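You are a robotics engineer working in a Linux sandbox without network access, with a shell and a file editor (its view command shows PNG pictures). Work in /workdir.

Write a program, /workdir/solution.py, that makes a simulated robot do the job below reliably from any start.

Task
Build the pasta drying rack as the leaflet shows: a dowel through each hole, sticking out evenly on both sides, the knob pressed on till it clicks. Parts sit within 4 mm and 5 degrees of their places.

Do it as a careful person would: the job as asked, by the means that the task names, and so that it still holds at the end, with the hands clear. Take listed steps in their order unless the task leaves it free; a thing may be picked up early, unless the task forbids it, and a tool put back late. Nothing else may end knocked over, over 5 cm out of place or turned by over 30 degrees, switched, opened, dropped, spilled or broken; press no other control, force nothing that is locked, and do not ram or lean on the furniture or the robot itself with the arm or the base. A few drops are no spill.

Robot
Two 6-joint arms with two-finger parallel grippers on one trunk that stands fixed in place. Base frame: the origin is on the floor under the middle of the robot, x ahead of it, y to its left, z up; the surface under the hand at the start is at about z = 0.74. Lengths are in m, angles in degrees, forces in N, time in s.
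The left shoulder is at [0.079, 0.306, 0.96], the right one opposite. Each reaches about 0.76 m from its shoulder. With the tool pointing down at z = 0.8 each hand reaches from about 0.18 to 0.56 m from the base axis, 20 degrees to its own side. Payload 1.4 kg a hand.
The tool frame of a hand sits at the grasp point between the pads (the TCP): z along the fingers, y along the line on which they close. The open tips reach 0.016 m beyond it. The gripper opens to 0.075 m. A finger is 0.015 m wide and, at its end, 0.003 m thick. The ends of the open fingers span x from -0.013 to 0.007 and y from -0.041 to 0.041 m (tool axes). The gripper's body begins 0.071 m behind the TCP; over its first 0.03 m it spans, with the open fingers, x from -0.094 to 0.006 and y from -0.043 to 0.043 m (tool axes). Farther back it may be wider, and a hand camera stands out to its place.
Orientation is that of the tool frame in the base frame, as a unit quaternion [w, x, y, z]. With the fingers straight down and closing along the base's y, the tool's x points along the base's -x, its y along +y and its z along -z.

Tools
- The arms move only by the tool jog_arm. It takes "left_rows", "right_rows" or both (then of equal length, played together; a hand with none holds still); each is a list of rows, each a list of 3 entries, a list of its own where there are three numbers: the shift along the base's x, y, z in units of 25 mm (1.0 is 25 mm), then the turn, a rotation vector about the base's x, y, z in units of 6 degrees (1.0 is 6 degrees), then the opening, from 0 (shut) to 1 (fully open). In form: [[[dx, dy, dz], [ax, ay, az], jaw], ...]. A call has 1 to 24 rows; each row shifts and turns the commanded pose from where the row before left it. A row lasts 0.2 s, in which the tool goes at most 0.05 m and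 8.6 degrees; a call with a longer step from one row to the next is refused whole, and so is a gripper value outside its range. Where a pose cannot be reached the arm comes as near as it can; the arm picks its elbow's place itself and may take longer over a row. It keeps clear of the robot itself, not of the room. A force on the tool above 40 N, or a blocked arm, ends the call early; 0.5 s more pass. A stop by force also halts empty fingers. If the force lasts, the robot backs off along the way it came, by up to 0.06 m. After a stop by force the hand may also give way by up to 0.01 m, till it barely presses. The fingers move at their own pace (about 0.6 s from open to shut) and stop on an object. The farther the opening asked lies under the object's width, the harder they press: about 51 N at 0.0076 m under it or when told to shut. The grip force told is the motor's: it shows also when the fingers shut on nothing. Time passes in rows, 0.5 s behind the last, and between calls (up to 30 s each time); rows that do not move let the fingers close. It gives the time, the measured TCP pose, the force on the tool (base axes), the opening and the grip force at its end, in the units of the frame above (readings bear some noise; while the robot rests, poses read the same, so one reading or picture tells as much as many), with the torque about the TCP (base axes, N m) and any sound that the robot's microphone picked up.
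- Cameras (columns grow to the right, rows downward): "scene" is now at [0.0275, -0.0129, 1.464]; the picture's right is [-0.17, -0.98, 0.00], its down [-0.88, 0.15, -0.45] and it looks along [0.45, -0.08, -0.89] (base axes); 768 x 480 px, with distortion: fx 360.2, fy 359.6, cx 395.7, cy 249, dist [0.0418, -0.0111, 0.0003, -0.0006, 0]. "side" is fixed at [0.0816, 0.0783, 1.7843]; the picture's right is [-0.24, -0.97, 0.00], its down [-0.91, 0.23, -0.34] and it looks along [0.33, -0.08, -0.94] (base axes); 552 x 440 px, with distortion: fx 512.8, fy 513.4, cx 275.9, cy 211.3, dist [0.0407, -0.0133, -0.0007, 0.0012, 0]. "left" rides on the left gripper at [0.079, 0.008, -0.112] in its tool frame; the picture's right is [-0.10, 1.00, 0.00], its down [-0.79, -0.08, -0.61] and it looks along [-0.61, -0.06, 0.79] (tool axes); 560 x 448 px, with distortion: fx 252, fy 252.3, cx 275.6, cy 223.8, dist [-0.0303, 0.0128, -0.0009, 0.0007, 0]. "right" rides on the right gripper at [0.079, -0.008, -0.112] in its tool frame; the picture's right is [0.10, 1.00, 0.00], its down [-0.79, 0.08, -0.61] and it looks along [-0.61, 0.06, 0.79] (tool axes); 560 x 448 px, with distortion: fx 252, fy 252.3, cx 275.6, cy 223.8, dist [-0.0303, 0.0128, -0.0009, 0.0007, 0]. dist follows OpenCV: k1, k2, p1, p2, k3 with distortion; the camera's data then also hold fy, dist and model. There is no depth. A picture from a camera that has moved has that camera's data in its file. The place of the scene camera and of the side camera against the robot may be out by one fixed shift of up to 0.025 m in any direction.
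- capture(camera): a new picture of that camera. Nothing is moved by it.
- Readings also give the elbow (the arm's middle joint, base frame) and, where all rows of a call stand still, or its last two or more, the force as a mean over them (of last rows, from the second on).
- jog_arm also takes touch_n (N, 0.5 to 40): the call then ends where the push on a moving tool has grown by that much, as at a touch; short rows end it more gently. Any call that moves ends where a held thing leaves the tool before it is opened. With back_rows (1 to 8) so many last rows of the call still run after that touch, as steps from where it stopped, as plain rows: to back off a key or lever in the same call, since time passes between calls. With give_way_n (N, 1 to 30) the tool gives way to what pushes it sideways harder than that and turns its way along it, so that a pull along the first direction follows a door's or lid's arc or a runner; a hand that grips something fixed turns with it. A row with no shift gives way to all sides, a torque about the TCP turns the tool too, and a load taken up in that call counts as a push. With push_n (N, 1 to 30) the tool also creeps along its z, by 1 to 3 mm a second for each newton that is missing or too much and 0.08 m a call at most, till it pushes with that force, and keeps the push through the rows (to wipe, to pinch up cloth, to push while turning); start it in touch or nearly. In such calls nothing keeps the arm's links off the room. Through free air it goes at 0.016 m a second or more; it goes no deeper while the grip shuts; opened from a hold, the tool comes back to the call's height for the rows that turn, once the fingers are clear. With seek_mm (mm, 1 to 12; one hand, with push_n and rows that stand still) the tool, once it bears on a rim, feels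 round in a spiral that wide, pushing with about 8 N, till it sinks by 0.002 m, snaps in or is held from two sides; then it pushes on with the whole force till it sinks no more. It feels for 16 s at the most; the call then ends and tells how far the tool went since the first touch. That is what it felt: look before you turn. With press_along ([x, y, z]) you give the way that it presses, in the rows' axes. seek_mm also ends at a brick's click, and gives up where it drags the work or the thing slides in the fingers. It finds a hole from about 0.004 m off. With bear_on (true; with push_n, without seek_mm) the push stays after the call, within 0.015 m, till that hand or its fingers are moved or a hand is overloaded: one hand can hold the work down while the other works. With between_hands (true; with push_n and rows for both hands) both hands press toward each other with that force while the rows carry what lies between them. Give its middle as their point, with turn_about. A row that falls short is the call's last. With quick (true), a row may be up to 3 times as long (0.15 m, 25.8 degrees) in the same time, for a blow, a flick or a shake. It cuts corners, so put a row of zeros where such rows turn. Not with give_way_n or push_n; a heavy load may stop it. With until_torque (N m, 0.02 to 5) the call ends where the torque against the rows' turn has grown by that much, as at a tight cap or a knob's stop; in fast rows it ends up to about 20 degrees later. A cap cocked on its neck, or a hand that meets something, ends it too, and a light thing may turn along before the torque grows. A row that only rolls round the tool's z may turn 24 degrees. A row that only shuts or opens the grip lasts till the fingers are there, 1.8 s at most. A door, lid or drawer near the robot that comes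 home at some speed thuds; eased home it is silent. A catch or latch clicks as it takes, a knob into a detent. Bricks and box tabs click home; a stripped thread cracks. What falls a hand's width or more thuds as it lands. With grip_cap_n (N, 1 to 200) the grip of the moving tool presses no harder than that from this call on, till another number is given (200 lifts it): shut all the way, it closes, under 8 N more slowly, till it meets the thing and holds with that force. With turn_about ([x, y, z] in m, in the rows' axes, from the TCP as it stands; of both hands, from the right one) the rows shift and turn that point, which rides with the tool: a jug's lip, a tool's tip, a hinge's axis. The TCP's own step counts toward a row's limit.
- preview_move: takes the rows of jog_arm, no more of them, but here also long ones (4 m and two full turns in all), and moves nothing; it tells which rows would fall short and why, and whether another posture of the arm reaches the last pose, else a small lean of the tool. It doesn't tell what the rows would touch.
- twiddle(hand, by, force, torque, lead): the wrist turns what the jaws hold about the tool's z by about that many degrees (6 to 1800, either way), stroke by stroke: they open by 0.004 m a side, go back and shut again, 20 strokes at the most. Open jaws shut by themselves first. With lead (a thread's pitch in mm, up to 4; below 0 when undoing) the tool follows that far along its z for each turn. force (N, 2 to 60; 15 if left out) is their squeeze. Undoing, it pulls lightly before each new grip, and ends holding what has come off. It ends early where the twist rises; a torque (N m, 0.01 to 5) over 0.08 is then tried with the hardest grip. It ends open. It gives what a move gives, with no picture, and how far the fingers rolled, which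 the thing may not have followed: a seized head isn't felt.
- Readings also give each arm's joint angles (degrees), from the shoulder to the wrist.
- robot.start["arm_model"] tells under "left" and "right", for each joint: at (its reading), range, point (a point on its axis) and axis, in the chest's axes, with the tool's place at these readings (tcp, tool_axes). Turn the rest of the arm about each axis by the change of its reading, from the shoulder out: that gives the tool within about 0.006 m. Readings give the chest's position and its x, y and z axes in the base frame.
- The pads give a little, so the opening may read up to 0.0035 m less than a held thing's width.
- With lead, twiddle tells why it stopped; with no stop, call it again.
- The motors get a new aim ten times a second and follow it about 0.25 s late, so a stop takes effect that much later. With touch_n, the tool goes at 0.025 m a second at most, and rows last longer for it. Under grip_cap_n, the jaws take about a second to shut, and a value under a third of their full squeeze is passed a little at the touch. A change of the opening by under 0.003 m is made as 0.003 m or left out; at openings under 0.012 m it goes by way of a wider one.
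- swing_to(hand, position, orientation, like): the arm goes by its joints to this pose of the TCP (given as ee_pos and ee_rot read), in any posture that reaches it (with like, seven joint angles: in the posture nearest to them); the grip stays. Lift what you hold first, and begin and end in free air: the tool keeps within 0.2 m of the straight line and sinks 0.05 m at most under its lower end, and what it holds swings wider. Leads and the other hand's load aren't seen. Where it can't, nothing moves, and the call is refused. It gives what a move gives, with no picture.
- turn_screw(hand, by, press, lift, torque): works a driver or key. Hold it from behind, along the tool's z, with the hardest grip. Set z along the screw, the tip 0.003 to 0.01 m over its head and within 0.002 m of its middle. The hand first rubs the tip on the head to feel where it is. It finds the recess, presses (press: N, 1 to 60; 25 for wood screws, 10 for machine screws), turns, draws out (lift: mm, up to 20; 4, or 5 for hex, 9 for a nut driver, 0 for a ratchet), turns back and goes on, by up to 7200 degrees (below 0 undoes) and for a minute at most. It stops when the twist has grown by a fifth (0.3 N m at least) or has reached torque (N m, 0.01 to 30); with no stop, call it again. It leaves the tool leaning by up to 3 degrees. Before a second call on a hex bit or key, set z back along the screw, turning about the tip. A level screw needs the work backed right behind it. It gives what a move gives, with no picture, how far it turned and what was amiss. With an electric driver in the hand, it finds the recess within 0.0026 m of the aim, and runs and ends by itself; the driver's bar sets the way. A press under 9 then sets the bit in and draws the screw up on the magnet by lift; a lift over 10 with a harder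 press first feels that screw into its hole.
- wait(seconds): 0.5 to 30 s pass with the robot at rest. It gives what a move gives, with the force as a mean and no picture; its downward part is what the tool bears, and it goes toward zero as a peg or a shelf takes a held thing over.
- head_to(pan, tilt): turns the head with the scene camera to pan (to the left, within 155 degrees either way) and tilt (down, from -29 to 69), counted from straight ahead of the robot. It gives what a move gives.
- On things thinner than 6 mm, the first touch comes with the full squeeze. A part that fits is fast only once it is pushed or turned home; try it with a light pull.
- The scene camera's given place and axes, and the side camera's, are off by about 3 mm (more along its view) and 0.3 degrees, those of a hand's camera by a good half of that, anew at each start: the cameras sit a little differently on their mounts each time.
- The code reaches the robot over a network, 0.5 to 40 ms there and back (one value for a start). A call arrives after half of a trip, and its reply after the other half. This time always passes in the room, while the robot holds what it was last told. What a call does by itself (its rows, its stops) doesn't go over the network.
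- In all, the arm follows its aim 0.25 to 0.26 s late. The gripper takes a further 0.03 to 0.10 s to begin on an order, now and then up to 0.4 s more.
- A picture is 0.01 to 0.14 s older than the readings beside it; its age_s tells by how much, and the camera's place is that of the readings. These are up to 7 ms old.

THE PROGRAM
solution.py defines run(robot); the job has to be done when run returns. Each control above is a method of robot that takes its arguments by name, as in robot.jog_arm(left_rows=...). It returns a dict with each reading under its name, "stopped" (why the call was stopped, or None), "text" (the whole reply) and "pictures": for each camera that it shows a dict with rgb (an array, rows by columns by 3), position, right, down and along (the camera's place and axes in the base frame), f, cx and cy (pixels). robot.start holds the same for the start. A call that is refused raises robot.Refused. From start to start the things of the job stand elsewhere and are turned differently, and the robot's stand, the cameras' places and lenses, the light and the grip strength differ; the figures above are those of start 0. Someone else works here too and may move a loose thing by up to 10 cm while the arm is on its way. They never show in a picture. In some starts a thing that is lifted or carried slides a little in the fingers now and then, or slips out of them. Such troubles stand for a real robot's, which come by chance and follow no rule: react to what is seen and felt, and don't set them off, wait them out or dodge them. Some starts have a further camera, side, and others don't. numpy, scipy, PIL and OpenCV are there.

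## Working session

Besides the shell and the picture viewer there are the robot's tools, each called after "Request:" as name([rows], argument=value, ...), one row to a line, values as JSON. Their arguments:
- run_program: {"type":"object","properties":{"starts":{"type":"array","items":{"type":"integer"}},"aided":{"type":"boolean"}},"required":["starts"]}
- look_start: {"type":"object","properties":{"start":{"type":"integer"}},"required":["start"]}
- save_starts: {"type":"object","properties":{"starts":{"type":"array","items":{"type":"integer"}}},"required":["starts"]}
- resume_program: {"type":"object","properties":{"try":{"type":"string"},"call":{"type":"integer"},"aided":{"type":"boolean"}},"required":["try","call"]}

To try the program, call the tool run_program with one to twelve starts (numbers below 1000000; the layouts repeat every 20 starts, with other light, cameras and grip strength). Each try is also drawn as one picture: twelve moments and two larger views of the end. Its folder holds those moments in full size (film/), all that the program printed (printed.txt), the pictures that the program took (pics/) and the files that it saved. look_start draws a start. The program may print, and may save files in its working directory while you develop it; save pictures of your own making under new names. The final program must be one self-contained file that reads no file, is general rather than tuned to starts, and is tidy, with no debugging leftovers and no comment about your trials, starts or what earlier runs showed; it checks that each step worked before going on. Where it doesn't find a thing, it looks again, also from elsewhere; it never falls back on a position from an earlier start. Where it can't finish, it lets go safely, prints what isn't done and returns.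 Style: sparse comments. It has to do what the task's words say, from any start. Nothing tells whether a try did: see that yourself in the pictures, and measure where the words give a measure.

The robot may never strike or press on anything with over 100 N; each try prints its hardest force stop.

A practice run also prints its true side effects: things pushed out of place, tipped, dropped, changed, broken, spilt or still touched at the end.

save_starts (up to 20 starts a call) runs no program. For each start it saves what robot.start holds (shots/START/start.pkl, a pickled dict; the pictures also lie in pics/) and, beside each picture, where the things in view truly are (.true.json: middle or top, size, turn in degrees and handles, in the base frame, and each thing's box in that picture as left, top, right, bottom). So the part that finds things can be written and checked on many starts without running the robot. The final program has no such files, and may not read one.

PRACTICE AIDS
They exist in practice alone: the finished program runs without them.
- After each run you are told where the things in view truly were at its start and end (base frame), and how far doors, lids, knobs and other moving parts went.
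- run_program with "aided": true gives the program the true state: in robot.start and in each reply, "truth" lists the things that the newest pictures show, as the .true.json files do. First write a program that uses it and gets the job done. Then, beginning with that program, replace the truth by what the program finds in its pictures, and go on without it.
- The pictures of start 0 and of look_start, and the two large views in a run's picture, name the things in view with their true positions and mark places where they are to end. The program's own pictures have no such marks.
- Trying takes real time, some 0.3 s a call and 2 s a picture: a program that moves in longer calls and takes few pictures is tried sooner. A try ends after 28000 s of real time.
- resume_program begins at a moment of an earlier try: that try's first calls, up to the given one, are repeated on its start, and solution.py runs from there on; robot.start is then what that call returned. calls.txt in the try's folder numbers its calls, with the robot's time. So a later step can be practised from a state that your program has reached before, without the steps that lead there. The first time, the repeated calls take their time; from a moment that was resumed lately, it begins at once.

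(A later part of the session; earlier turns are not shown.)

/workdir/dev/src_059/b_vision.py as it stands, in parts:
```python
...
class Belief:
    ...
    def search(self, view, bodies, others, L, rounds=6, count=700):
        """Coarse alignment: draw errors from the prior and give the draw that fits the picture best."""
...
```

Request:
run_program(starts=[41,42,43,44,45,46,47,48,49])

```text
start 41: the program ran to its end; ended at 1104 s after 878 calls; force stops 0; side effects: none; picture: runs/061_start41/film.png
truly, at the start (base frame, m): rack foot middle [0.404, -0.09, 0.755], turned -105.0 degrees; rack post middle [0.339, 0.059, 0.754], turned -86.0 degrees; long dowel middle [0.333, 0.248, 0.757], turned 0.0 degrees; long dowel middle [0.333, 0.208, 0.757], turned 0.0 degrees; long dowel middle [0.353, -0.245, 0.757], turned -1.0 degrees; long dowel middle [0.352, -0.285, 0.757], turned -1.0 degrees; long dowel middle [0.333, 0.168, 0.757], turned 0.0 degrees; long dowel middle [0.333, 0.129, 0.757], turned 0.0 degrees; long dowel middle [0.351, -0.325, 0.757], turned -1.0 degrees; long dowel middle [0.351, -0.364, 0.757], turned -1.0 degrees; red knob middle [0.249, -0.128, 0.756], turned -98.0 degrees; dowel rest middle [0.333, 0.188, 0.748], turned -90.0 degrees; dowel rest middle [0.352, -0.304, 0.748], turned -91.0 degrees; leaflet middle [0.634, -0.038, 0.873], turned -92.0 degrees; long peppermint stick middle [0.465, 0.346, 0.758], turned -90.0 degrees
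truly, at the end (base frame, m): rack foot middle [0.355, -0.092, 0.755], turned -134.0 degrees; rack post middle [0.355, -0.093, 0.889], turned -134.0 degrees; long dowel middle [0.355, -0.093, 0.976], turned 46.0 degrees; long dowel middle [0.354, -0.093, 0.928], turned 46.0 degrees; long dowel middle [0.354, -0.093, 0.856], turned -44.0 degrees; long dowel middle [0.356, -0.094, 0.904], turned -44.0 degrees; long dowel middle [0.354, -0.093, 0.88], turned 45.0 degrees; long dowel middle [0.354, -0.093, 0.832], turned 45.0 degrees; long dowel middle [0.354, -0.092, 0.952], turned -44.0 degrees; long dowel middle [0.353, -0.092, 1.0], turned -44.0 degrees; red knob middle [0.355, -0.093, 1.036], turned 62.0 degrees; gingerbread man middle [0.245, 0.518, 0.778], turned -90.0 degrees; short peppermint stick middle [0.27, 0.462, 0.769], turned -90.0 degrees; fir tree cookie middle [0.295, 0.518, 0.779], turned -90.0 degrees; short peppermint stick middle [0.32, 0.462, 0.769], turned -90.0 degrees; surfboard cookie middle [0.345, 0.518, 0.783], turned -90.0 degrees
Trying again because the knob is not where it was.

start 42: the program ran to its end; ended at 1008 s after 812 calls; force stops 0; side effects: none; picture: runs/061_start42/film.png
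truly, at the start (base frame, m): rack foot middle [0.26, -0.149, 0.755], turned -175.0 degrees; rack post middle [0.327, -0.03, 0.754], turned -91.0 degrees; long dowel middle [0.297, 0.177, 0.757], turned -2.0 degrees; long dowel middle [0.295, 0.137, 0.757], turned -2.0 degrees; long dowel middle [0.287, -0.33, 0.757], turned -5.0 degrees; long dowel middle [0.284, -0.37, 0.757], turned -5.0 degrees; long dowel middle [0.293, 0.097, 0.757], turned -2.0 degrees; long dowel middle [0.292, 0.058, 0.757], turned -2.0 degrees; long dowel middle [0.281, -0.41, 0.757], turned -5.0 degrees; long dowel middle [0.278, -0.449, 0.757], turned -5.0 degrees; red knob middle [0.396, -0.23, 0.756], turned 64.0 degrees; dowel rest middle [0.294, 0.118, 0.748], turned -92.0 degrees; dowel rest middle [0.283, -0.389, 0.748], turned -95.0 degrees; leaflet middle [0.585, -0.16, 0.873], turned -91.0 degrees; long peppermint stick middle [0.415, 0.246, 0.758], turned -90.0 degrees; short peppermint stick middle [0.27, 0.362, 0.769], turned -90.0 degrees
truly, at the end (base frame, m): rack foot middle [0.328, -0.182, 0.755], turned -135.0 degrees; rack post middle [0.328, -0.182, 0.889], turned -135.0 degrees; long dowel middle [0.328, -0.183, 0.976], turned 45.0 degrees; long dowel middle [0.328, -0.183, 0.928], turned 45.0 degrees; long dowel middle [0.327, -0.182, 0.856], turned -45.0 degrees; long dowel middle [0.329, -0.182, 0.904], turned -46.0 degrees; long dowel middle [0.328, -0.183, 0.88], turned 44.0 degrees; long dowel middle [0.327, -0.183, 0.832], turned 44.0 degrees; long dowel middle [0.33, -0.185, 0.952], turned -44.0 degrees; long dowel middle [0.329, -0.182, 1.0], turned -45.0 degrees; red knob middle [0.328, -0.182, 1.036], turned -42.0 degrees; gingerbread man middle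 [0.195, 0.418, 0.778], turned -90.0 degrees; fir tree cookie middle [0.245, 0.418, 0.779], turned -90.0 degrees; surfboard cookie middle [0.295, 0.418, 0.783], turned -90.0 degrees; short peppermint stick middle [0.22, 0.362, 0.769], turned -90.0 degrees; cookie rack middle [0.245, 0.4, 0.747], turned -90.0 degrees

start 43: the program ran to its end; ended at 997 s after 812 calls; force stops 0; side effects: none; picture: runs/061_start43/film.png
truly, at the start (base frame, m): rack foot middle [0.301, -0.052, 0.755], turned 84.0 degrees; rack post middle [0.351, 0.07, 0.754], turned -90.0 degrees; long dowel middle [0.338, 0.28, 0.757], turned 5.0 degrees; long dowel middle [0.341, 0.24, 0.757], turned 5.0 degrees; long dowel middle [0.323, -0.192, 0.757], turned 10.0 degrees; long dowel middle [0.331, -0.231, 0.757], turned 10.0 degrees; long dowel middle [0.345, 0.2, 0.757], turned 5.0 degrees; long dowel middle [0.349, 0.162, 0.757], turned 5.0 degrees; long dowel middle [0.338, -0.27, 0.757], turned 10.0 degrees; long dowel middle [0.345, -0.309, 0.757], turned 10.0 degrees; red knob middle [0.459, -0.069, 0.756], turned -160.0 degrees; dowel rest middle [0.343, 0.221, 0.748], turned -85.0 degrees; dowel rest middle [0.334, -0.25, 0.748], turned -80.0 degrees; long peppermint stick middle [0.465, 0.346, 0.758], turned -90.0 degrees; leaflet middle [0.623, -0.073, 0.873], turned -89.0 degrees; short peppermint stick middle [0.32, 0.462, 0.769], turned -90.0 degrees
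truly, at the end (base frame, m): rack foot middle [0.329, -0.067, 0.755], turned 46.0 degrees; rack post middle [0.329, -0.067, 0.889], turned -134.0 degrees; long dowel middle [0.329, -0.068, 0.976], turned 46.0 degrees; long dowel middle [0.328, -0.068, 0.928], turned 45.0 degrees; long dowel middle [0.329, -0.066, 0.856], turned -45.0 degrees; long dowel middle [0.329, -0.066, 0.904], turned -45.0 degrees; long dowel middle [0.329, -0.067, 0.88], turned 46.0 degrees; long dowel middle [0.328, -0.067, 0.832], turned 46.0 degrees; long dowel middle [0.329, -0.066, 0.952], turned -44.0 degrees; long dowel middle [0.329, -0.067, 1.0], turned -44.0 degrees; red knob middle [0.329, -0.067, 1.036], turned -58.0 degrees; gingerbread man middle [0.245, 0.518, 0.778], turned -90.0 degrees; short peppermint stick middle [0.27, 0.462, 0.769], turned -90.0 degrees; fir tree cookie middle [0.295, 0.518, 0.779], turned -90.0 degrees; short peppermint stick middle [0.32, 0.462, 0.769], turned -90.0 degrees; surfboard cookie middle [0.345, 0.518, 0.783], turned -90.0 degrees

start 44: the program ran to its end; ended at 1005 s after 794 calls; force stops 0; side effects: none; picture: runs/061_start44/film.png
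truly, at the start (base frame, m): rack foot middle [0.353, -0.007, 0.755], turned -102.0 degrees; rack post middle [0.314, 0.12, 0.754], turned -90.0 degrees; long dowel middle [0.307, 0.329, 0.757], turned 2.0 degrees; long dowel middle [0.308, 0.289, 0.757], turned 2.0 degrees; long dowel middle [0.287, -0.18, 0.757], turned -4.0 degrees; long dowel middle [0.284, -0.22, 0.757], turned -4.0 degrees; long dowel middle [0.309, 0.249, 0.757], turned 2.0 degrees; long dowel middle [0.311, 0.21, 0.757], turned 2.0 degrees; long dowel middle [0.281, -0.26, 0.757], turned -4.0 degrees; long dowel middle [0.278, -0.298, 0.757], turned -4.0 degrees; red knob middle [0.222, -0.118, 0.756], turned 59.0 degrees; dowel rest middle [0.283, -0.239, 0.748], turned -94.0 degrees; dowel rest middle [0.309, 0.27, 0.748], turned -88.0 degrees; leaflet middle [0.583, -0.133, 0.873], turned -92.0 degrees; long peppermint stick middle [0.415, 0.396, 0.758], turned -90.0 degrees; gingerbread roof middle [0.415, 0.481, 0.755], turned -90.0 degrees
truly, at the end (base frame, m): rack foot middle [0.315, -0.027, 0.755], turned -137.0 degrees; rack post middle [0.315, -0.027, 0.889], turned -136.0 degrees; long dowel middle [0.316, -0.027, 0.976], turned 43.0 degrees; long dowel middle [0.315, -0.028, 0.928], turned 42.0 degrees; long dowel middle [0.316, -0.027, 0.856], turned -46.0 degrees; long dowel middle [0.316, -0.027, 0.904], turned -46.0 degrees; long dowel middle [0.315, -0.028, 0.88], turned 43.0 degrees; long dowel middle [0.315, -0.028, 0.832], turned 44.0 degrees; long dowel middle [0.317, -0.029, 0.952], turned -47.0 degrees; long dowel middle [0.317, -0.029, 1.0], turned -46.0 degrees; red knob middle [0.315, -0.027, 1.036], turned 120.0 degrees; short peppermint stick middle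 [0.22, 0.512, 0.769], turned -90.0 degrees; short peppermint stick middle [0.27, 0.512, 0.769], turned -90.0 degrees; gingerbread man middle [0.195, 0.568, 0.778], turned -90.0 degrees; fir tree cookie middle [0.245, 0.568, 0.779], turned -90.0 degrees; surfboard cookie middle [0.295, 0.568, 0.783], turned -90.0 degrees

start 45: the program ran to its end; ended at 963 s after 763 calls; force stops 0; side effects: none; picture: runs/061_start45/film.png
truly, at the start (base frame, m): rack foot middle [0.368, -0.112, 0.755], turned -90.0 degrees; rack post middle [0.298, 0.03, 0.754], turned -91.0 degrees; long dowel middle [0.269, 0.208, 0.757], turned 5.0 degrees; long dowel middle [0.272, 0.168, 0.757], turned 5.0 degrees; long dowel middle [0.319, -0.316, 0.757], turned -1.0 degrees; long dowel middle [0.319, -0.356, 0.757], turned -1.0 degrees; long dowel middle [0.276, 0.128, 0.757], turned 5.0 degrees; long dowel middle [0.28, 0.089, 0.757], turned 5.0 degrees; long dowel middle [0.318, -0.396, 0.757], turned -1.0 degrees; long dowel middle [0.317, -0.435, 0.757], turned -1.0 degrees; red knob middle [0.269, -0.143, 0.756], turned 103.0 degrees; dowel rest middle [0.318, -0.375, 0.748], turned -91.0 degrees; dowel rest middle [0.274, 0.148, 0.748], turned -85.0 degrees; leaflet middle [0.581, -0.101, 0.873], turned -87.0 degrees; long peppermint stick middle [0.415, 0.296, 0.758], turned -90.0 degrees; short peppermint stick middle [0.27, 0.412, 0.769], turned -90.0 degrees
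truly, at the end (base frame, m): rack foot middle [0.298, -0.119, 0.755], turned -136.0 degrees; rack post middle [0.298, -0.119, 0.889], turned -136.0 degrees; long dowel middle [0.296, -0.121, 0.976], turned 42.0 degrees; long dowel middle [0.298, -0.12, 0.928], turned 45.0 degrees; long dowel middle [0.298, -0.12, 0.856], turned -46.0 degrees; long dowel middle [0.297, -0.119, 0.904], turned -47.0 degrees; long dowel middle [0.297, -0.121, 0.88], turned 44.0 degrees; long dowel middle [0.296, -0.121, 0.832], turned 44.0 degrees; long dowel middle [0.296, -0.119, 0.952], turned -45.0 degrees; long dowel middle [0.297, -0.119, 1.0], turned -46.0 degrees; red knob middle [0.297, -0.12, 1.036], turned -121.0 degrees; gingerbread man middle [0.195, 0.468, 0.778], turned -90.0 degrees; fir tree cookie middle [0.245, 0.468, 0.779], turned -90.0 degrees; surfboard cookie middle [0.295, 0.468, 0.783], turned -90.0 degrees; short peppermint stick middle [0.22, 0.412, 0.769], turned -90.0 degrees; short peppermint stick middle [0.27, 0.412, 0.769], turned -90.0 degrees

start 46: the program ran to its end; ended at 969 s after 770 calls; force stops 0; side effects: none; picture: runs/061_start46/film.png
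truly, at the start (base frame, m): rack foot middle [0.382, -0.107, 0.755], turned -85.0 degrees; rack post middle [0.354, 0.026, 0.754], turned -93.0 degrees; long dowel middle [0.359, 0.215, 0.757], turned 3.0 degrees; long dowel middle [0.362, 0.175, 0.757], turned 3.0 degrees; long dowel middle [0.327, -0.285, 0.757], turned -6.0 degrees; long dowel middle [0.323, -0.324, 0.757], turned -6.0 degrees; long dowel middle [0.364, 0.135, 0.757], turned 3.0 degrees; long dowel middle [0.367, 0.096, 0.757], turned 3.0 degrees; long dowel middle [0.319, -0.364, 0.757], turned -6.0 degrees; long dowel middle [0.314, -0.403, 0.757], turned -6.0 degrees; red knob middle [0.259, -0.117, 0.756], turned 31.0 degrees; dowel rest middle [0.321, -0.344, 0.748], turned -96.0 degrees; dowel rest middle [0.363, 0.155, 0.748], turned -87.0 degrees; leaflet middle [0.624, -0.123, 0.873], turned -89.0 degrees; long peppermint stick middle [0.465, 0.296, 0.758], turned -90.0 degrees; short peppermint stick middle [0.27, 0.412, 0.769], turned -90.0 degrees
truly, at the end (base frame, m): rack foot middle [0.343, -0.126, 0.755], turned -136.0 degrees; rack post middle [0.343, -0.126, 0.889], turned -135.0 degrees; long dowel middle [0.343, -0.127, 0.976], turned 44.0 degrees; long dowel middle [0.344, -0.126, 0.928], turned 45.0 degrees; long dowel middle [0.343, -0.126, 0.856], turned -45.0 degrees; long dowel middle [0.343, -0.126, 0.904], turned -46.0 degrees; long dowel middle [0.343, -0.126, 0.88], turned 45.0 degrees; long dowel middle [0.342, -0.127, 0.832], turned 44.0 degrees; long dowel middle [0.344, -0.127, 0.952], turned -46.0 degrees; long dowel middle [0.342, -0.125, 1.0], turned -45.0 degrees; red knob middle [0.343, -0.126, 1.036], turned -44.0 degrees; gingerbread man middle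 [0.245, 0.468, 0.778], turned -90.0 degrees; fir tree cookie middle [0.295, 0.468, 0.779], turned -90.0 degrees; short peppermint stick middle [0.27, 0.412, 0.769], turned -90.0 degrees; surfboard cookie middle [0.345, 0.468, 0.783], turned -90.0 degrees; short peppermint stick middle [0.32, 0.412, 0.769], turned -90.0 degrees
Trying again because the foot is not where it was.

start 47: the program ran to its end; ended at 867 s after 690 calls; force stops 0; side effects: none; picture: runs/061_start47/film.png
truly, at the start (base frame, m): rack foot middle [0.282, -0.006, 0.755], turned -84.0 degrees; rack post middle [0.298, 0.127, 0.754], turned -93.0 degrees; long dowel middle [0.272, 0.334, 0.757], turned 4.0 degrees; long dowel middle [0.275, 0.294, 0.757], turned 4.0 degrees; long dowel middle [0.322, -0.209, 0.757], turned 5.0 degrees; long dowel middle [0.325, -0.249, 0.757], turned 5.0 degrees; long dowel middle [0.279, 0.254, 0.757], turned 4.0 degrees; long dowel middle [0.282, 0.215, 0.757], turned 4.0 degrees; long dowel middle [0.328, -0.289, 0.757], turned 5.0 degrees; long dowel middle [0.331, -0.328, 0.757], turned 5.0 degrees; red knob middle [0.326, -0.149, 0.756], turned -175.0 degrees; dowel rest middle [0.277, 0.275, 0.748], turned -86.0 degrees; dowel rest middle [0.326, -0.268, 0.748], turned -85.0 degrees; leaflet middle [0.579, 0.044, 0.873], turned -93.0 degrees; long peppermint stick middle [0.415, 0.396, 0.758], turned -90.0 degrees; gingerbread roof middle [0.415, 0.481, 0.755], turned -90.0 degrees
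truly, at the end (base frame, m): rack foot middle [0.3, -0.023, 0.755], turned -135.0 degrees; rack post middle [0.3, -0.023, 0.889], turned -135.0 degrees; long dowel middle [0.299, -0.023, 0.976], turned 44.0 degrees; long dowel middle [0.3, -0.023, 0.928], turned 45.0 degrees; long dowel middle [0.301, -0.023, 0.856], turned -45.0 degrees; long dowel middle [0.298, -0.021, 0.904], turned -44.0 degrees; long dowel middle [0.299, -0.024, 0.88], turned 45.0 degrees; long dowel middle [0.298, -0.024, 0.832], turned 44.0 degrees; long dowel middle [0.3, -0.023, 0.952], turned -45.0 degrees; long dowel middle [0.3, -0.024, 1.0], turned -45.0 degrees; red knob middle [0.3, -0.023, 1.036], turned 141.0 degrees; short peppermint stick middle [0.22, 0.512, 0.769], turned -90.0 degrees; short peppermint stick middle [0.27, 0.512, 0.769], turned -90.0 degrees; gingerbread man middle [0.195, 0.568, 0.778], turned -90.0 degrees; fir tree cookie middle [0.245, 0.568, 0.779], turned -90.0 degrees; surfboard cookie middle [0.295, 0.568, 0.783], turned -90.0 degrees

start 48: the program ran to its end; ended at 1149 s after 896 calls; force stops 0; side effects: none; picture: runs/061_start48/film.png
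truly, at the start (base frame, m): rack foot middle [0.44, -0.035, 0.755], turned -89.0 degrees; rack post middle [0.39, 0.114, 0.754], turned -88.0 degrees; long dowel middle [0.384, 0.305, 0.757], turned 6.0 degrees; long dowel middle [0.388, 0.265, 0.757], turned 6.0 degrees; long dowel middle [0.422, -0.185, 0.757], turned -2.0 degrees; long dowel middle [0.421, -0.225, 0.757], turned -2.0 degrees; long dowel middle [0.392, 0.226, 0.757], turned 6.0 degrees; long dowel middle [0.396, 0.187, 0.757], turned 6.0 degrees; long dowel middle [0.42, -0.265, 0.757], turned -2.0 degrees; long dowel middle [0.418, -0.303, 0.757], turned -2.0 degrees; red knob middle [0.336, -0.035, 0.756], turned 110.0 degrees; dowel rest middle [0.42, -0.244, 0.748], turned -92.0 degrees; dowel rest middle [0.39, 0.246, 0.748], turned -84.0 degrees; leaflet middle [0.679, -0.017, 0.873], turned -89.0 degrees; long peppermint stick middle [0.515, 0.396, 0.758], turned -90.0 degrees
truly, at the end (base frame, m): rack foot middle [0.398, -0.037, 0.755], turned -136.0 degrees; rack post middle [0.398, -0.038, 0.889], turned -136.0 degrees; long dowel middle [0.398, -0.038, 0.976], turned 44.0 degrees; long dowel middle [0.397, -0.038, 0.928], turned 43.0 degrees; long dowel middle [0.397, -0.037, 0.856], turned -46.0 degrees; long dowel middle [0.397, -0.036, 0.904], turned -45.0 degrees; long dowel middle [0.398, -0.037, 0.88], turned 44.0 degrees; long dowel middle [0.397, -0.039, 0.832], turned 44.0 degrees; long dowel middle [0.398, -0.038, 0.952], turned -46.0 degrees; long dowel middle [0.397, -0.036, 1.0], turned -46.0 degrees; red knob middle [0.398, -0.038, 1.036], turned -115.0 degrees; short peppermint stick middle [0.32, 0.512, 0.769], turned -90.0 degrees; gingerbread man middle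 [0.295, 0.568, 0.778], turned -90.0 degrees; fir tree cookie middle [0.345, 0.568, 0.779], turned -90.0 degrees; short peppermint stick middle [0.37, 0.512, 0.769], turned -90.0 degrees; cookie rack middle [0.345, 0.55, 0.747], turned -90.0 degrees
Trying again because the knob is not where it was.

start 49: the program ran to its end; ended at 980 s after 771 calls; force stops 0; side effects: none; picture: runs/061_start49/film.png
truly, at the start (base frame, m): rack foot middle [0.558, -0.061, 0.755], turned -127.0 degrees; rack post middle [0.493, 0.107, 0.754], turned -95.0 degrees; long dowel middle [0.498, 0.319, 0.757], turned 6.0 degrees; long dowel middle [0.502, 0.279, 0.757], turned 6.0 degrees; long dowel middle [0.483, -0.214, 0.757], turned -5.0 degrees; long dowel middle [0.48, -0.254, 0.757], turned -5.0 degrees; long dowel middle [0.506, 0.239, 0.757], turned 6.0 degrees; long dowel middle [0.511, 0.201, 0.757], turned 6.0 degrees; long dowel middle [0.476, -0.293, 0.757], turned -5.0 degrees; long dowel middle [0.473, -0.332, 0.757], turned -5.0 degrees; red knob middle [0.361, -0.004, 0.756], turned -156.0 degrees; dowel rest middle [0.478, -0.273, 0.748], turned -95.0 degrees; dowel rest middle [0.504, 0.26, 0.748], turned -84.0 degrees
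truly, at the end (base frame, m): rack foot middle [0.558, -0.059, 0.755], turned -127.0 degrees; rack post middle [0.558, -0.059, 0.889], turned -127.0 degrees; long dowel middle [0.558, -0.059, 1.0], turned -37.0 degrees; long dowel middle [0.558, -0.058, 0.952], turned -37.0 degrees; long dowel middle [0.558, -0.059, 0.832], turned 53.0 degrees; long dowel middle [0.557, -0.06, 0.88], turned 53.0 degrees; long dowel middle [0.559, -0.06, 0.904], turned -37.0 degrees; long dowel middle [0.559, -0.06, 0.855], turned -37.0 degrees; long dowel middle [0.557, -0.059, 0.928], turned 53.0 degrees; long dowel middle [0.558, -0.058, 0.976], turned 53.0 degrees; red knob middle [0.558, -0.059, 1.036], turned -146.0 degrees; gingerbread man middle [0.395, 0.568, 0.778], turned -90.0 degrees; short peppermint stick middle [0.42, 0.512, 0.769], turned -90.0 degrees; fir tree cookie middle [0.445, 0.568, 0.779], turned -90.0 degrees; short peppermint stick middle [0.47, 0.512, 0.769], turned -90.0 degrees; cookie rack middle [0.445, 0.55, 0.747], turned -90.0 degrees
```

```bash
cd /workdir; cp -r src dev/src_061; for d in runs/058* runs/059*; do echo $(basename $d); grep TRUE $d/log.txt | tail -3 | cut -c1-200; done; cat dev/an48.py
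```

```text
058_start13
1333.5    TRUE post [405. -33. 889.] 0:0.7 1:-1.4 2:-0.7 3:0.0 4:-0.0 5:-0.7 6:-0.7 7:-1.4 | est 0.6 -0.7 -1.4 0.8 -0.2 -0.3 -1.2 -1.3
1377.7    TRUE post [405. -33. 889.] 0:0.7 1:-1.4 2:-0.7 3:0.0 4:-0.0 5:-0.7 6:-0.7 7:-1.4 | est 0.6 -0.9 -1.3 0.9 -0.2 -0.2 -0.2 -1.4
1384.3    TRUE post [405. -33. 889.] 0:0.7 1:-1.4 2:-0.7 3:0.0 4:-0.0 5:-0.7 6:-0.7 7:-1.4 | est 0.6 -0.9 -1.3 0.9 -0.2 -0.2 -0.2 -1.4
058_start22
 921.1    TRUE post [ 301. -181.  889.] 0:1.4 1:-0.7 2:0.7 3:0.7 4:0.7 5:2.1 6:0.7 7:0.7 | est 1.2 -0.7 0.7 0.8 0.5 2.2 -0.5 0.5
 966.0    TRUE post [ 301. -181.  889.] 0:1.4 1:-0.7 2:0.7 3:0.7 4:0.7 5:2.1 6:0.7 7:0.7 | est 0.7 -0.9 0.5 1.0 0.7 1.1 0.7 0.1
 972.5    TRUE post [ 301. -181.  889.] 0:1.4 1:-0.7 2:0.7 3:0.7 4:0.7 5:2.1 6:0.7 7:0.7 | est 0.7 -0.9 0.5 1.0 0.7 1.1 0.7 0.1
059_start10
1010.1    TRUE post [ 442. -121.  889.] 0:0.0 1:-1.4 2:-1.4 3:0.0 4:-0.7 5:-0.7 6:0.0 7:-1.4 | est 0.1 -1.4 -0.7 -0.5 -0.7 -0.8 0.0 -1.7
1032.7    TRUE post [ 442. -121.  889.] 0:0.0 1:-1.4 2:-1.4 3:0.0 4:-0.7 5:-0.7 6:0.0 7:-1.4 | est -0.1 -0.7 -1.0 -0.4 -0.9 -1.0 0.1 -1.9
1038.8    TRUE post [ 442. -121.  889.] 0:0.0 1:-1.4 2:-1.4 3:0.0 4:-0.7 5:-0.7 6:0.0 7:-1.4 | est -0.1 -0.7 -1.0 -0.4 -0.9 -1.0 0.1 -1.9
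059_start11
 905.4    TRUE post [ 356. -172.  889.] 0:-2.1 1:1.4 2:0.7 3:-0.7 4:0.7 5:0.7 6:-2.1 7:0.0 | est -1.6 0.7 1.2 -1.2 0.8 -0.1 -1.5 -0.3
 931.2    TRUE post [ 356. -172.  889.] 0:-2.1 1:1.4 2:0.7 3:-0.7 4:0.7 5:0.7 6:-2.1 7:0.0 | est -1.6 0.4 0.8 -1.2 0.7 -0.8 -1.7 -0.5
 937.5    TRUE post [ 356. -172.  889.] 0:-2.1 1:1.4 2:0.7 3:-0.7 4:0.7 5:0.7 6:-2.1 7:0.0 | est -1.6 0.4 0.8 -1.2 0.7 -0.8 -1.7 -0.5
059_start14
 979.4    TRUE post [296. -76. 889.] 0:0.7 1:-1.4 2:-1.4 3:0.7 4:-1.4 5:1.4 6:-1.4 7:0.0 | est 0.1 -1.0 -2.0 1.0 -0.4 1.1 -0.3 0.5
1010.7    TRUE post [296. -76. 889.] 0:0.7 1:-1.4 2:-1.4 3:0.7 4:-1.4 5:1.4 6:-1.4 7:0.0 | est 0.6 -1.0 -2.3 0.9 -1.7 1.1 -1.7 0.3
1019.9    TRUE post [296. -76. 889.] 0:0.7 1:-1.4 2:-1.4 3:0.7 4:-1.4 5:1.4 6:-1.4 7:0.0 | est 0.6 -1.0 -2.3 0.9 -1.7 1.1 -1.7 0.3
059_start15
 952.6    TRUE post [411. -35. 889.] 0:-1.4 1:1.4 2:-1.4 3:-1.4 4:-0.7 5:0.7 6:1.4 7:0.0 | est -1.7 1.1 -1.1 -0.9 -0.2 0.5 1.3 -0.3
 981.7    TRUE post [411. -35. 889.] 0:-1.4 1:1.4 2:-1.4 3:-1.4 4:-0.7 5:0.7 6:1.4 7:0.0 | est -0.9 1.1 -1.1 -1.0 -0.4 0.0 1.7 0.2
 988.5    TRUE post [411. -35. 889.] 0:-1.4 1:1.4 2:-1.4 3:-1.4 4:-0.7 5:0.7 6:1.4 7:0.0 | est -0.9 1.1 -1.1 -1.0 -0.4 0.0 1.7 0.2
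059_start16
 960.5    TRUE post [ 346. -130.  889.] 0:-2.8 1:0.0 2:-1.4 3:0.0 4:-0.7 5:-1.4 6:-1.4 7:0.0 | est -2.4 -1.0 -1.2 -0.5 -1.5 -2.2 -1.9 -0.3
1047.9    TRUE post [ 346. -130.  889.] 0:-2.8 1:0.0 2:-1.4 3:0.0 4:-0.7 5:-1.4 6:-1.4 7:0.0 | est -2.6 -0.5 -1.6 -0.1 -1.0 -1.2 -2.4 0.2
1053.8    TRUE post [ 346. -130.  889.] 0:-2.8 1:0.0 2:-1.4 3:0.0 4:-0.7 5:-1.4 6:-1.4 7:0.0 | est -2.6 -0.5 -1.6 -0.1 -1.0 -1.2 -2.4 0.2
059_start23
 952.1    TRUE post [329. -67. 889.] 0:-0.7 1:0.0 2:-2.8 3:1.4 4:-2.8 5:-1.4 6:1.4 7:0.0 | est 0.1 -0.4 -2.1 1.9 -2.3 -1.5 1.5 0.3
1047.4    TRUE post [329. -67. 889.] 0:-0.7 1:0.0 2:-2.8 3:1.4 4:0.0 5:-1.4 6:1.4 7:0.0 | est 0.2 -0.3 -2.0 2.5 0.6 -0.6 1.2 0.5
1053.8    TRUE post [329. -67. 889.] 0:-0.7 1:0.0 2:-2.8 3:1.4 4:0.0 5:-1.4 6:1.4 7:0.0 | est 0.2 -0.3 -2.0 2.5 0.6 -0.6 1.2 0.5
059_start25
 823.9    TRUE post [ 297. -123.  889.] 0:-2.1 1:-0.7 2:-1.4 3:0.7 4:1.4 5:0.0 6:-0.7 7:-0.0 | est -2.5 -1.6 -2.3 -0.3 1.0 -1.1 -1.0 -0.7
 848.3    TRUE post [ 297. -123.  889.] 0:-2.1 1:-0.7 2:-1.4 3:0.7 4:1.4 5:0.0 6:-0.7 7:-0.0 | est -2.5 -1.4 -2.5 -0.1 1.3 -0.6 -0.6 0.3
 855.9    TRUE post [ 297. -123.  889.] 0:-2.1 1:-0.7 2:-1.4 3:0.7 4:1.4 5:0.0 6:-0.7 7:-0.0 | est -2.5 -1.4 -2.5 -0.1 1.3 -0.6 -0.6 0.3
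059_start26
1049.2    TRUE post [ 344. -126.  889.] 0:-1.4 1:-1.4 2:-2.1 3:1.4 4:0.0 5:1.4 6:2.1 7:0.0 | est -1.6 -2.3 -2.5 1.1 -0.6 1.2 1.3 -0.1
1075.6    TRUE post [ 344. -126.  889.] 0:-1.4 1:-1.4 2:-2.1 3:1.4 4:0.0 5:1.4 6:2.1 7:0.0 | est -1.0 -2.2 -2.0 1.9 -0.8 1.5 1.0 0.2
1081.6    TRUE post [ 344. -126.  889.] 0:-1.4 1:-1.4 2:-2.1 3:1.4 4:0.0 5:1.4 6:2.1 7:0.0 | est -1.0 -2.2 -2.0 1.9 -0.8 1.5 1.0 0.2
059_start27
 813.9    TRUE post [302. -28. 889.] 0:-2.1 1:0.0 2:-1.4 3:-1.4 4:-0.7 5:-0.7 6:-0.7 7:0.7 | est -1.8 -0.5 -2.2 -1.2 -0.1 -0.8 -0.5 1.1
 845.9    TRUE post [302. -28. 889.] 0:-2.1 1:0.0 2:-1.4 3:-1.4 4:-0.7 5:-0.7 6:-0.7 7:0.7 | est -1.4 -0.6 -2.4 -1.2 -0.3 -0.7 -0.5 1.2
 855.1    TRUE post [302. -28. 889.] 0:-2.1 1:0.0 2:-1.4 3:-1.4 4:-0.7 5:-0.7 6:-0.7 7:0.7 | est -1.4 -0.6 -2.4 -1.2 -0.3 -0.7 -0.5 1.2
059_start28
1192.9    TRUE post [398. -38. 889.] 0:0.0 1:-1.4 2:-2.1 3:-1.4 4:1.4 5:0.0 6:-2.1 7:0.0 | est -0.2 -0.5 -2.1 -0.0 1.3 1.2 -1.4 0.9
1214.3    TRUE post [398. -38. 889.] 0:0.0 1:-1.4 2:-2.1 3:-1.4 4:1.4 5:0.0 6:-2.1 7:0.0 | est -0.0 -1.7 -2.0 -0.6 1.9 0.9 -1.6 -0.4
1221.4    TRUE post [398. -38. 889.] 0:0.0 1:-1.4 2:-2.1 3:-1.4 4:1.4 5:0.0 6:-2.1 7:0.0 | est -0.0 -1.7 -2.0 -0.6 1.9 0.9 -1.6 -0.4
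exec(open('/workdir/dev/rec.py').read())
import collections
tab = collections.defaultdict(list)
for d in sorted(sum([glob.glob(f'/workdir/runs/{r}_start*') for r in sys.argv[1].split(',')], [])):
    run = d.split('/')[-1]
    for r in records(run):
        w = [x for x in r['where'] if x not in ('confirm', 'observe')][-1]
        if w not in ('line_up', 'measure') or not 8 <= r['step'] <= 15: continue
        truth = [o for v in r['views'] for o in v[6]]
        post = [np.array(o['centre']) for o in truth if o['name'] == 'rack post']; t = [np.array(o['centre']) for o in truth if o['name'] == 'long dowel']
        th = things_of(r)
        if w == 'line_up': keys = [k for k, (T, p) in r['things'].items() if k[0] == 'd' and p in ('left', 'right')]
        elif len(r['views']) == 2: keys = [max((k for k, (T, p) in r['things'].items() if k[0] == 'd' and p == 'p'), key=lambda k: th[k].place[2])]
        else: continue
        if not keys or not post or not t: continue
        b = th[keys[0]]; e0 = apply(th['p'].T, .141 * Z) - post[0]
        e = min((b.place - p - e0 for p in t), key=lambda e: norm(np.cross(e, b.T[:3, 0])) + .2 * norm(e))
        if norm(np.cross(e, b.T[:3, 0])) > .008: continue
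        vs = views_of(run, r); c = creep(vs[0], b, list(th.values()))
        tab[w + ' ' + ''.join(v.name[0] if v.name == 'scene' else 'h' for v in vs)].append((1e3 * e @ b.T[:3, 0], 1e3 * c, run[-2:], vs[0].n))
for k, R in tab.items():
    e, c = np.array([x[:2] for x in R]).T
    print(k, len(e), 'rms %.2f -> %.2f' % (np.sqrt((e ** 2).mean()), np.sqrt(((e + c) ** 2).mean())), '>4:', (abs(e) > 4).sum(), (abs(e + c) > 4).sum(), 'fired', (c != 0).sum())
    print('    ', ' '.join('%s/%d:%.0f>%.0f' % (x[2], x[3], x[0], x[0] + x[1]) for x in R if x[1])[:1500])
```

View /workdir/runs/061_start42/film.png

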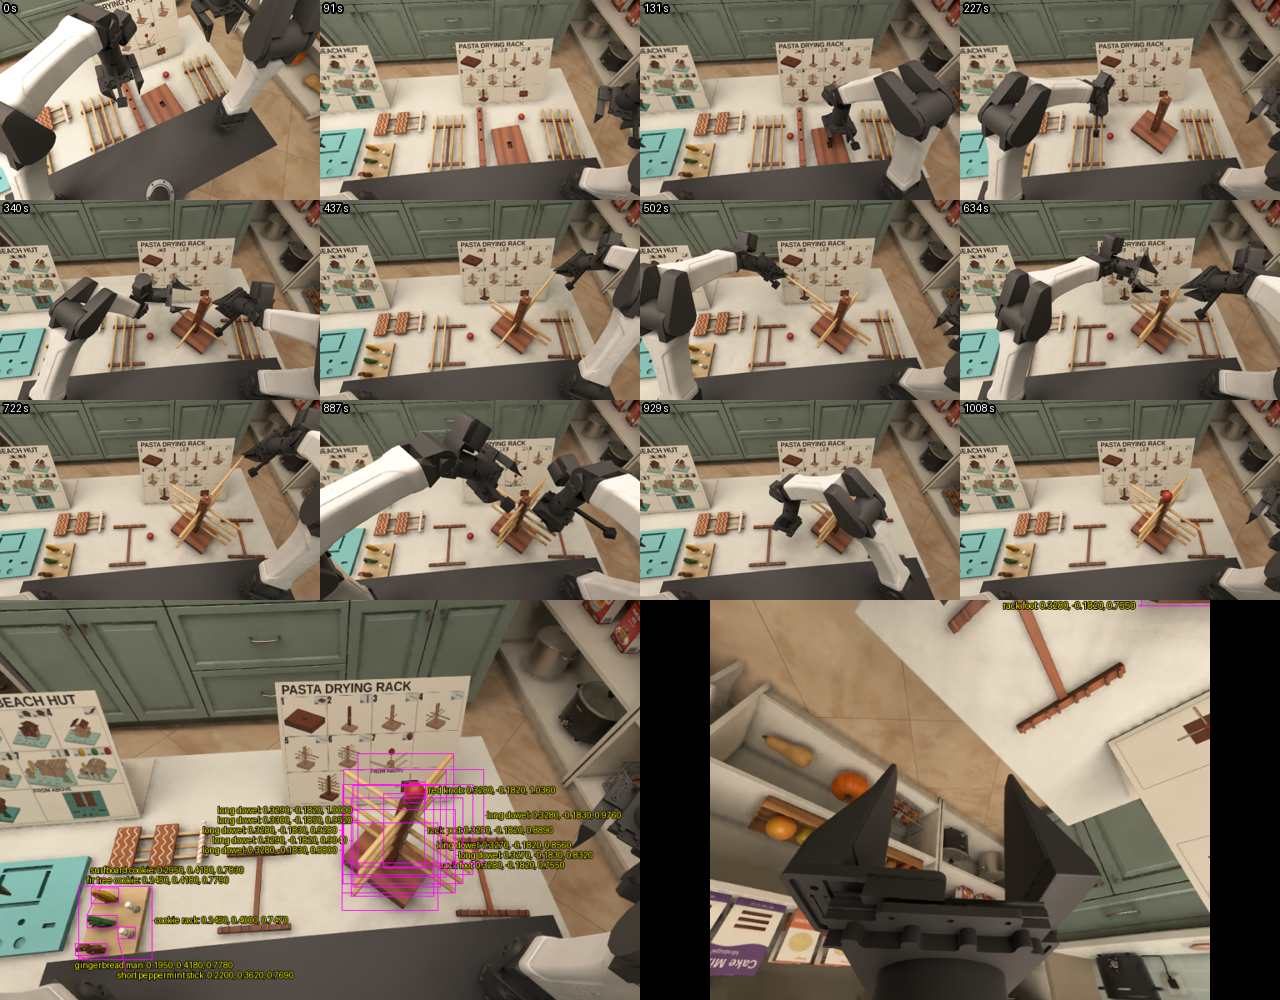

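```bash
cd /workdir; cat > dev/an50.py <<'E'
import glob, re, sys, numpy as np, collections
rows = []
for d in sorted(sum([glob.glob(f'/workdir/runs/{r}_start*') for r in sys.argv[1].split(',')], [])):
    k = None
    for l in open(d + '/log.txt'):
        m = re.search(r'STEP (\d+) (\w+) ?(\d)?', l)
        if m: k = int(m[3]) if m[2] == 'thread' else None; re_ = False; way = None
        if k is None: continue
        m = re.search(r'enter d\d (\w+) comfort \S+ way \[\s*(\S+)\s+(\S+)', l)
        if m: arm, way = m[1], np.sign(float(m[2]))
        if 'REGRIP' in l: re_ = True
        if ' slide ' in l: sl = l.split('slide')[1].split('foot')[0].split()
        m = re.search(r'TRUE post \[.*?\] (.*)\| est (.*)', l)
        if m and way is not None:
            t = dict(x.split(':') for x in m[1].split()); e = m[2].split()
            if str(k) in t: rows.append((d[-11:], k, arm, way, way * float(t[str(k)]), way * float(e[k]), re_, sl[-2:]))
tab = collections.defaultdict(list)
for r in rows:
    if not r[6]: tab[r[1], r[2], r[3]].append(r[4:6])
for k in sorted(tab):
    a = np.array(tab[k]); print(k, len(a), 'true mean %.1f sd %.1f' % (a[:, 0].mean(), a[:, 0].std()), 'est mean %.1f sd %.1f' % (a[:, 1].mean(), a[:, 1].std()), ' '.join('%.0f' % x for x in a[:, 0]))
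print('regripped', sum(r[6] for r in rows), 'of', len(rows))
E
python dev/an50.py 056,058,059; grep -A14 "STEP 8 " runs/059_start25/log.txt | cut -c1-220
```

```text
 196.6 STEP 8 thread 0 0.0052
 196.6  pick d4 left grasp 15 comfort 14 [267.98  97.58 756.46]
 205.8    ERR 37 d4 [ 16. -11.  -1.]
 207.4    ERR 38 d4 [ 17. -11.  -1.]
 212.5    ERR 39 40 d4 [ 14. -10.   0.]
 212.5  held width 0.0090
 212.5  enter d4 left comfort 14 way [-0.71 -0.71 -0.03]
 216.2    ERR 41 42 d4 [-4. -5.  2.] f [ 0. 11.  0.]
 216.2    inhand 41 42 d4 [-3.5 -0.2  3.5 -0.  -0.4 -0. ]
 220.3    ERR 43 d4 [-2. -5.  3.] f [ 0. 11.  0.]
 221.7    ERR 44 d4 [-1. -4.  3.] f [ 0. 11.  0.]
 229.6    ERR 45 d4 [-1. -3.  3.] f [ 0. 12.  0.]
 231.6    ERR 46 d4 [-1. -4.  3.] f [ 0. 12.  0.]
 232.9    ERR 47 d4 [-1. -4.  3.] f [ 0. 12.  0.]
 239.7    ERR 48 d4 [-1. -3.  3.] f [ 0. 12.  0.]Traceback (most recent call last):
  File "/workdir/dev/an50.py", line 5, in <module>
    for l in open(d + '/log.txt'):
             ~~~~^^^^^^^^^^^^^^^^
FileNotFoundError: [Errno 2] No such file or directory: '/workdir/runs/056_start22/log.txt'
```

```bash
cd /workdir; ls runs | tr '\n' ' '; df -h . | tail -1; sed -i "s|    k = None$|    k = None\n    if not glob.glob(d + '/log.txt'): continue|" dev/an50.py; python dev/an50.py 055,056,058,059
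```

```text
002_start1 003_start8 004_start8 005_start18 006_start8 007_start2 007_start7 008_start8 009_start9 010_start9 011_start8 012_start9 013_start9 014_start9 015_start9 016_start9 017_start9 018_start9 019_start9 020_start9 021_start9 022_start9 023_start9 024_start0 025_start0 025_start1 025_start10 025_start2 025_start3 025_start4 025_start5 025_start6 025_start7 025_start9 026_start0 027_start0 028_start0 029_start0 030_start1 030_start2 030_start3 030_start4 031_start4 032_start4 033_start1 033_start4 033_start5 033_start6 034_start5 035_start1 035_start3 035_start5 035_start6 035_start7 035_start8 036_start5 037_start29 037_start30 037_start31 037_start32 037_start33 037_start34 037_start35 037_start36 038_start32 039_start32 040_start32 041_start32 042_start32 043_start32 044_start32 045_start32 046_start32 047_start29 048_start29 049_start29 050_start29 051_start29 052_start29 053_start29 054_start20 054_start21 054_start22 054_start24 054_start29 054_start32 054_start37 054_start38 054_start39 055_start22 056_start22 057_start11 057_start13 057_start15 057_start22 057_start23 057_start25 057_start26 057_start27 057_start28 058_start13 058_start22 059_start10 059_start11 059_start14 059_start15 059_start16 059_start23 059_start25 059_start26 059_start27 059_start28 060_start40 061_start41 061_start42 061_start43 061_start44 061_start45 061_start46 061_start47 061_start48 061_start49 /dev/vda        252G   12G   71G  14% /
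(0, 'left', np.float64(-1.0)) 11 true mean 1.8 sd 0.9 est mean 1.5 sd 1.4 3 -0 2 2 1 2 3 3 1 1 2
(0, 'right', np.float64(-1.0)) 1 true mean -1.4 sd 0.0 est mean -1.0 sd 0.0 -1
(1, 'left', np.float64(-1.0)) 1 true mean 0.7 sd 0.0 est mean 0.8 sd 0.0 1
(1, 'right', np.float64(-1.0)) 11 true mean 0.6 sd 1.1 est mean 0.8 sd 0.7 1 1 -1 2 -1 -0 -0 1 3 -0 1
(2, 'left', np.float64(-1.0)) 11 true mean 1.5 sd 1.1 est mean 0.9 sd 2.3 3 1 -1 1 1 2 3 1 2 1 2
(2, 'right', np.float64(-1.0)) 1 true mean 0.0 sd 0.0 est mean 0.4 sd 0.0 -0
(3, 'left', np.float64(-1.0)) 1 true mean 0.7 sd 0.0 est mean -1.7 sd 0.0 1
(3, 'right', np.float64(-1.0)) 10 true mean 0.6 sd 1.7 est mean 0.7 sd 1.2 1 2 -1 3 -0 -3 1 -0 1 3
(4, 'left', np.float64(-1.0)) 11 true mean 2.0 sd 1.4 est mean 0.8 sd 3.0 -0 2 -0 2 3 4 3 -1 4 3 3
(4, 'right', np.float64(-1.0)) 1 true mean 1.4 sd 0.0 est mean -1.6 sd 0.0 1
(5, 'left', np.float64(-1.0)) 1 true mean 0.0 sd 0.0 est mean -0.2 sd 0.0 -0
(5, 'right', np.float64(-1.0)) 11 true mean 1.1 sd 1.4 est mean 1.1 sd 1.1 1 1 1 -0 1 3 -0 1 -1 1 4
(6, 'left', np.float64(-1.0)) 11 true mean 1.1 sd 1.8 est mean 0.3 sd 1.5 3 4 -1 -0 4 2 -2 -0 1 1 -0
(7, 'left', np.float64(-1.0)) 1 true mean 0.0 sd 0.0 est mean -2.2 sd 0.0 -0
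(7, 'right', np.float64(-1.0)) 11 true mean 0.1 sd 0.9 est mean -0.3 sd 1.5 1 1 1 -0 -0 1 -1 1 -1 -1 -1
regripped 2 of 96
```

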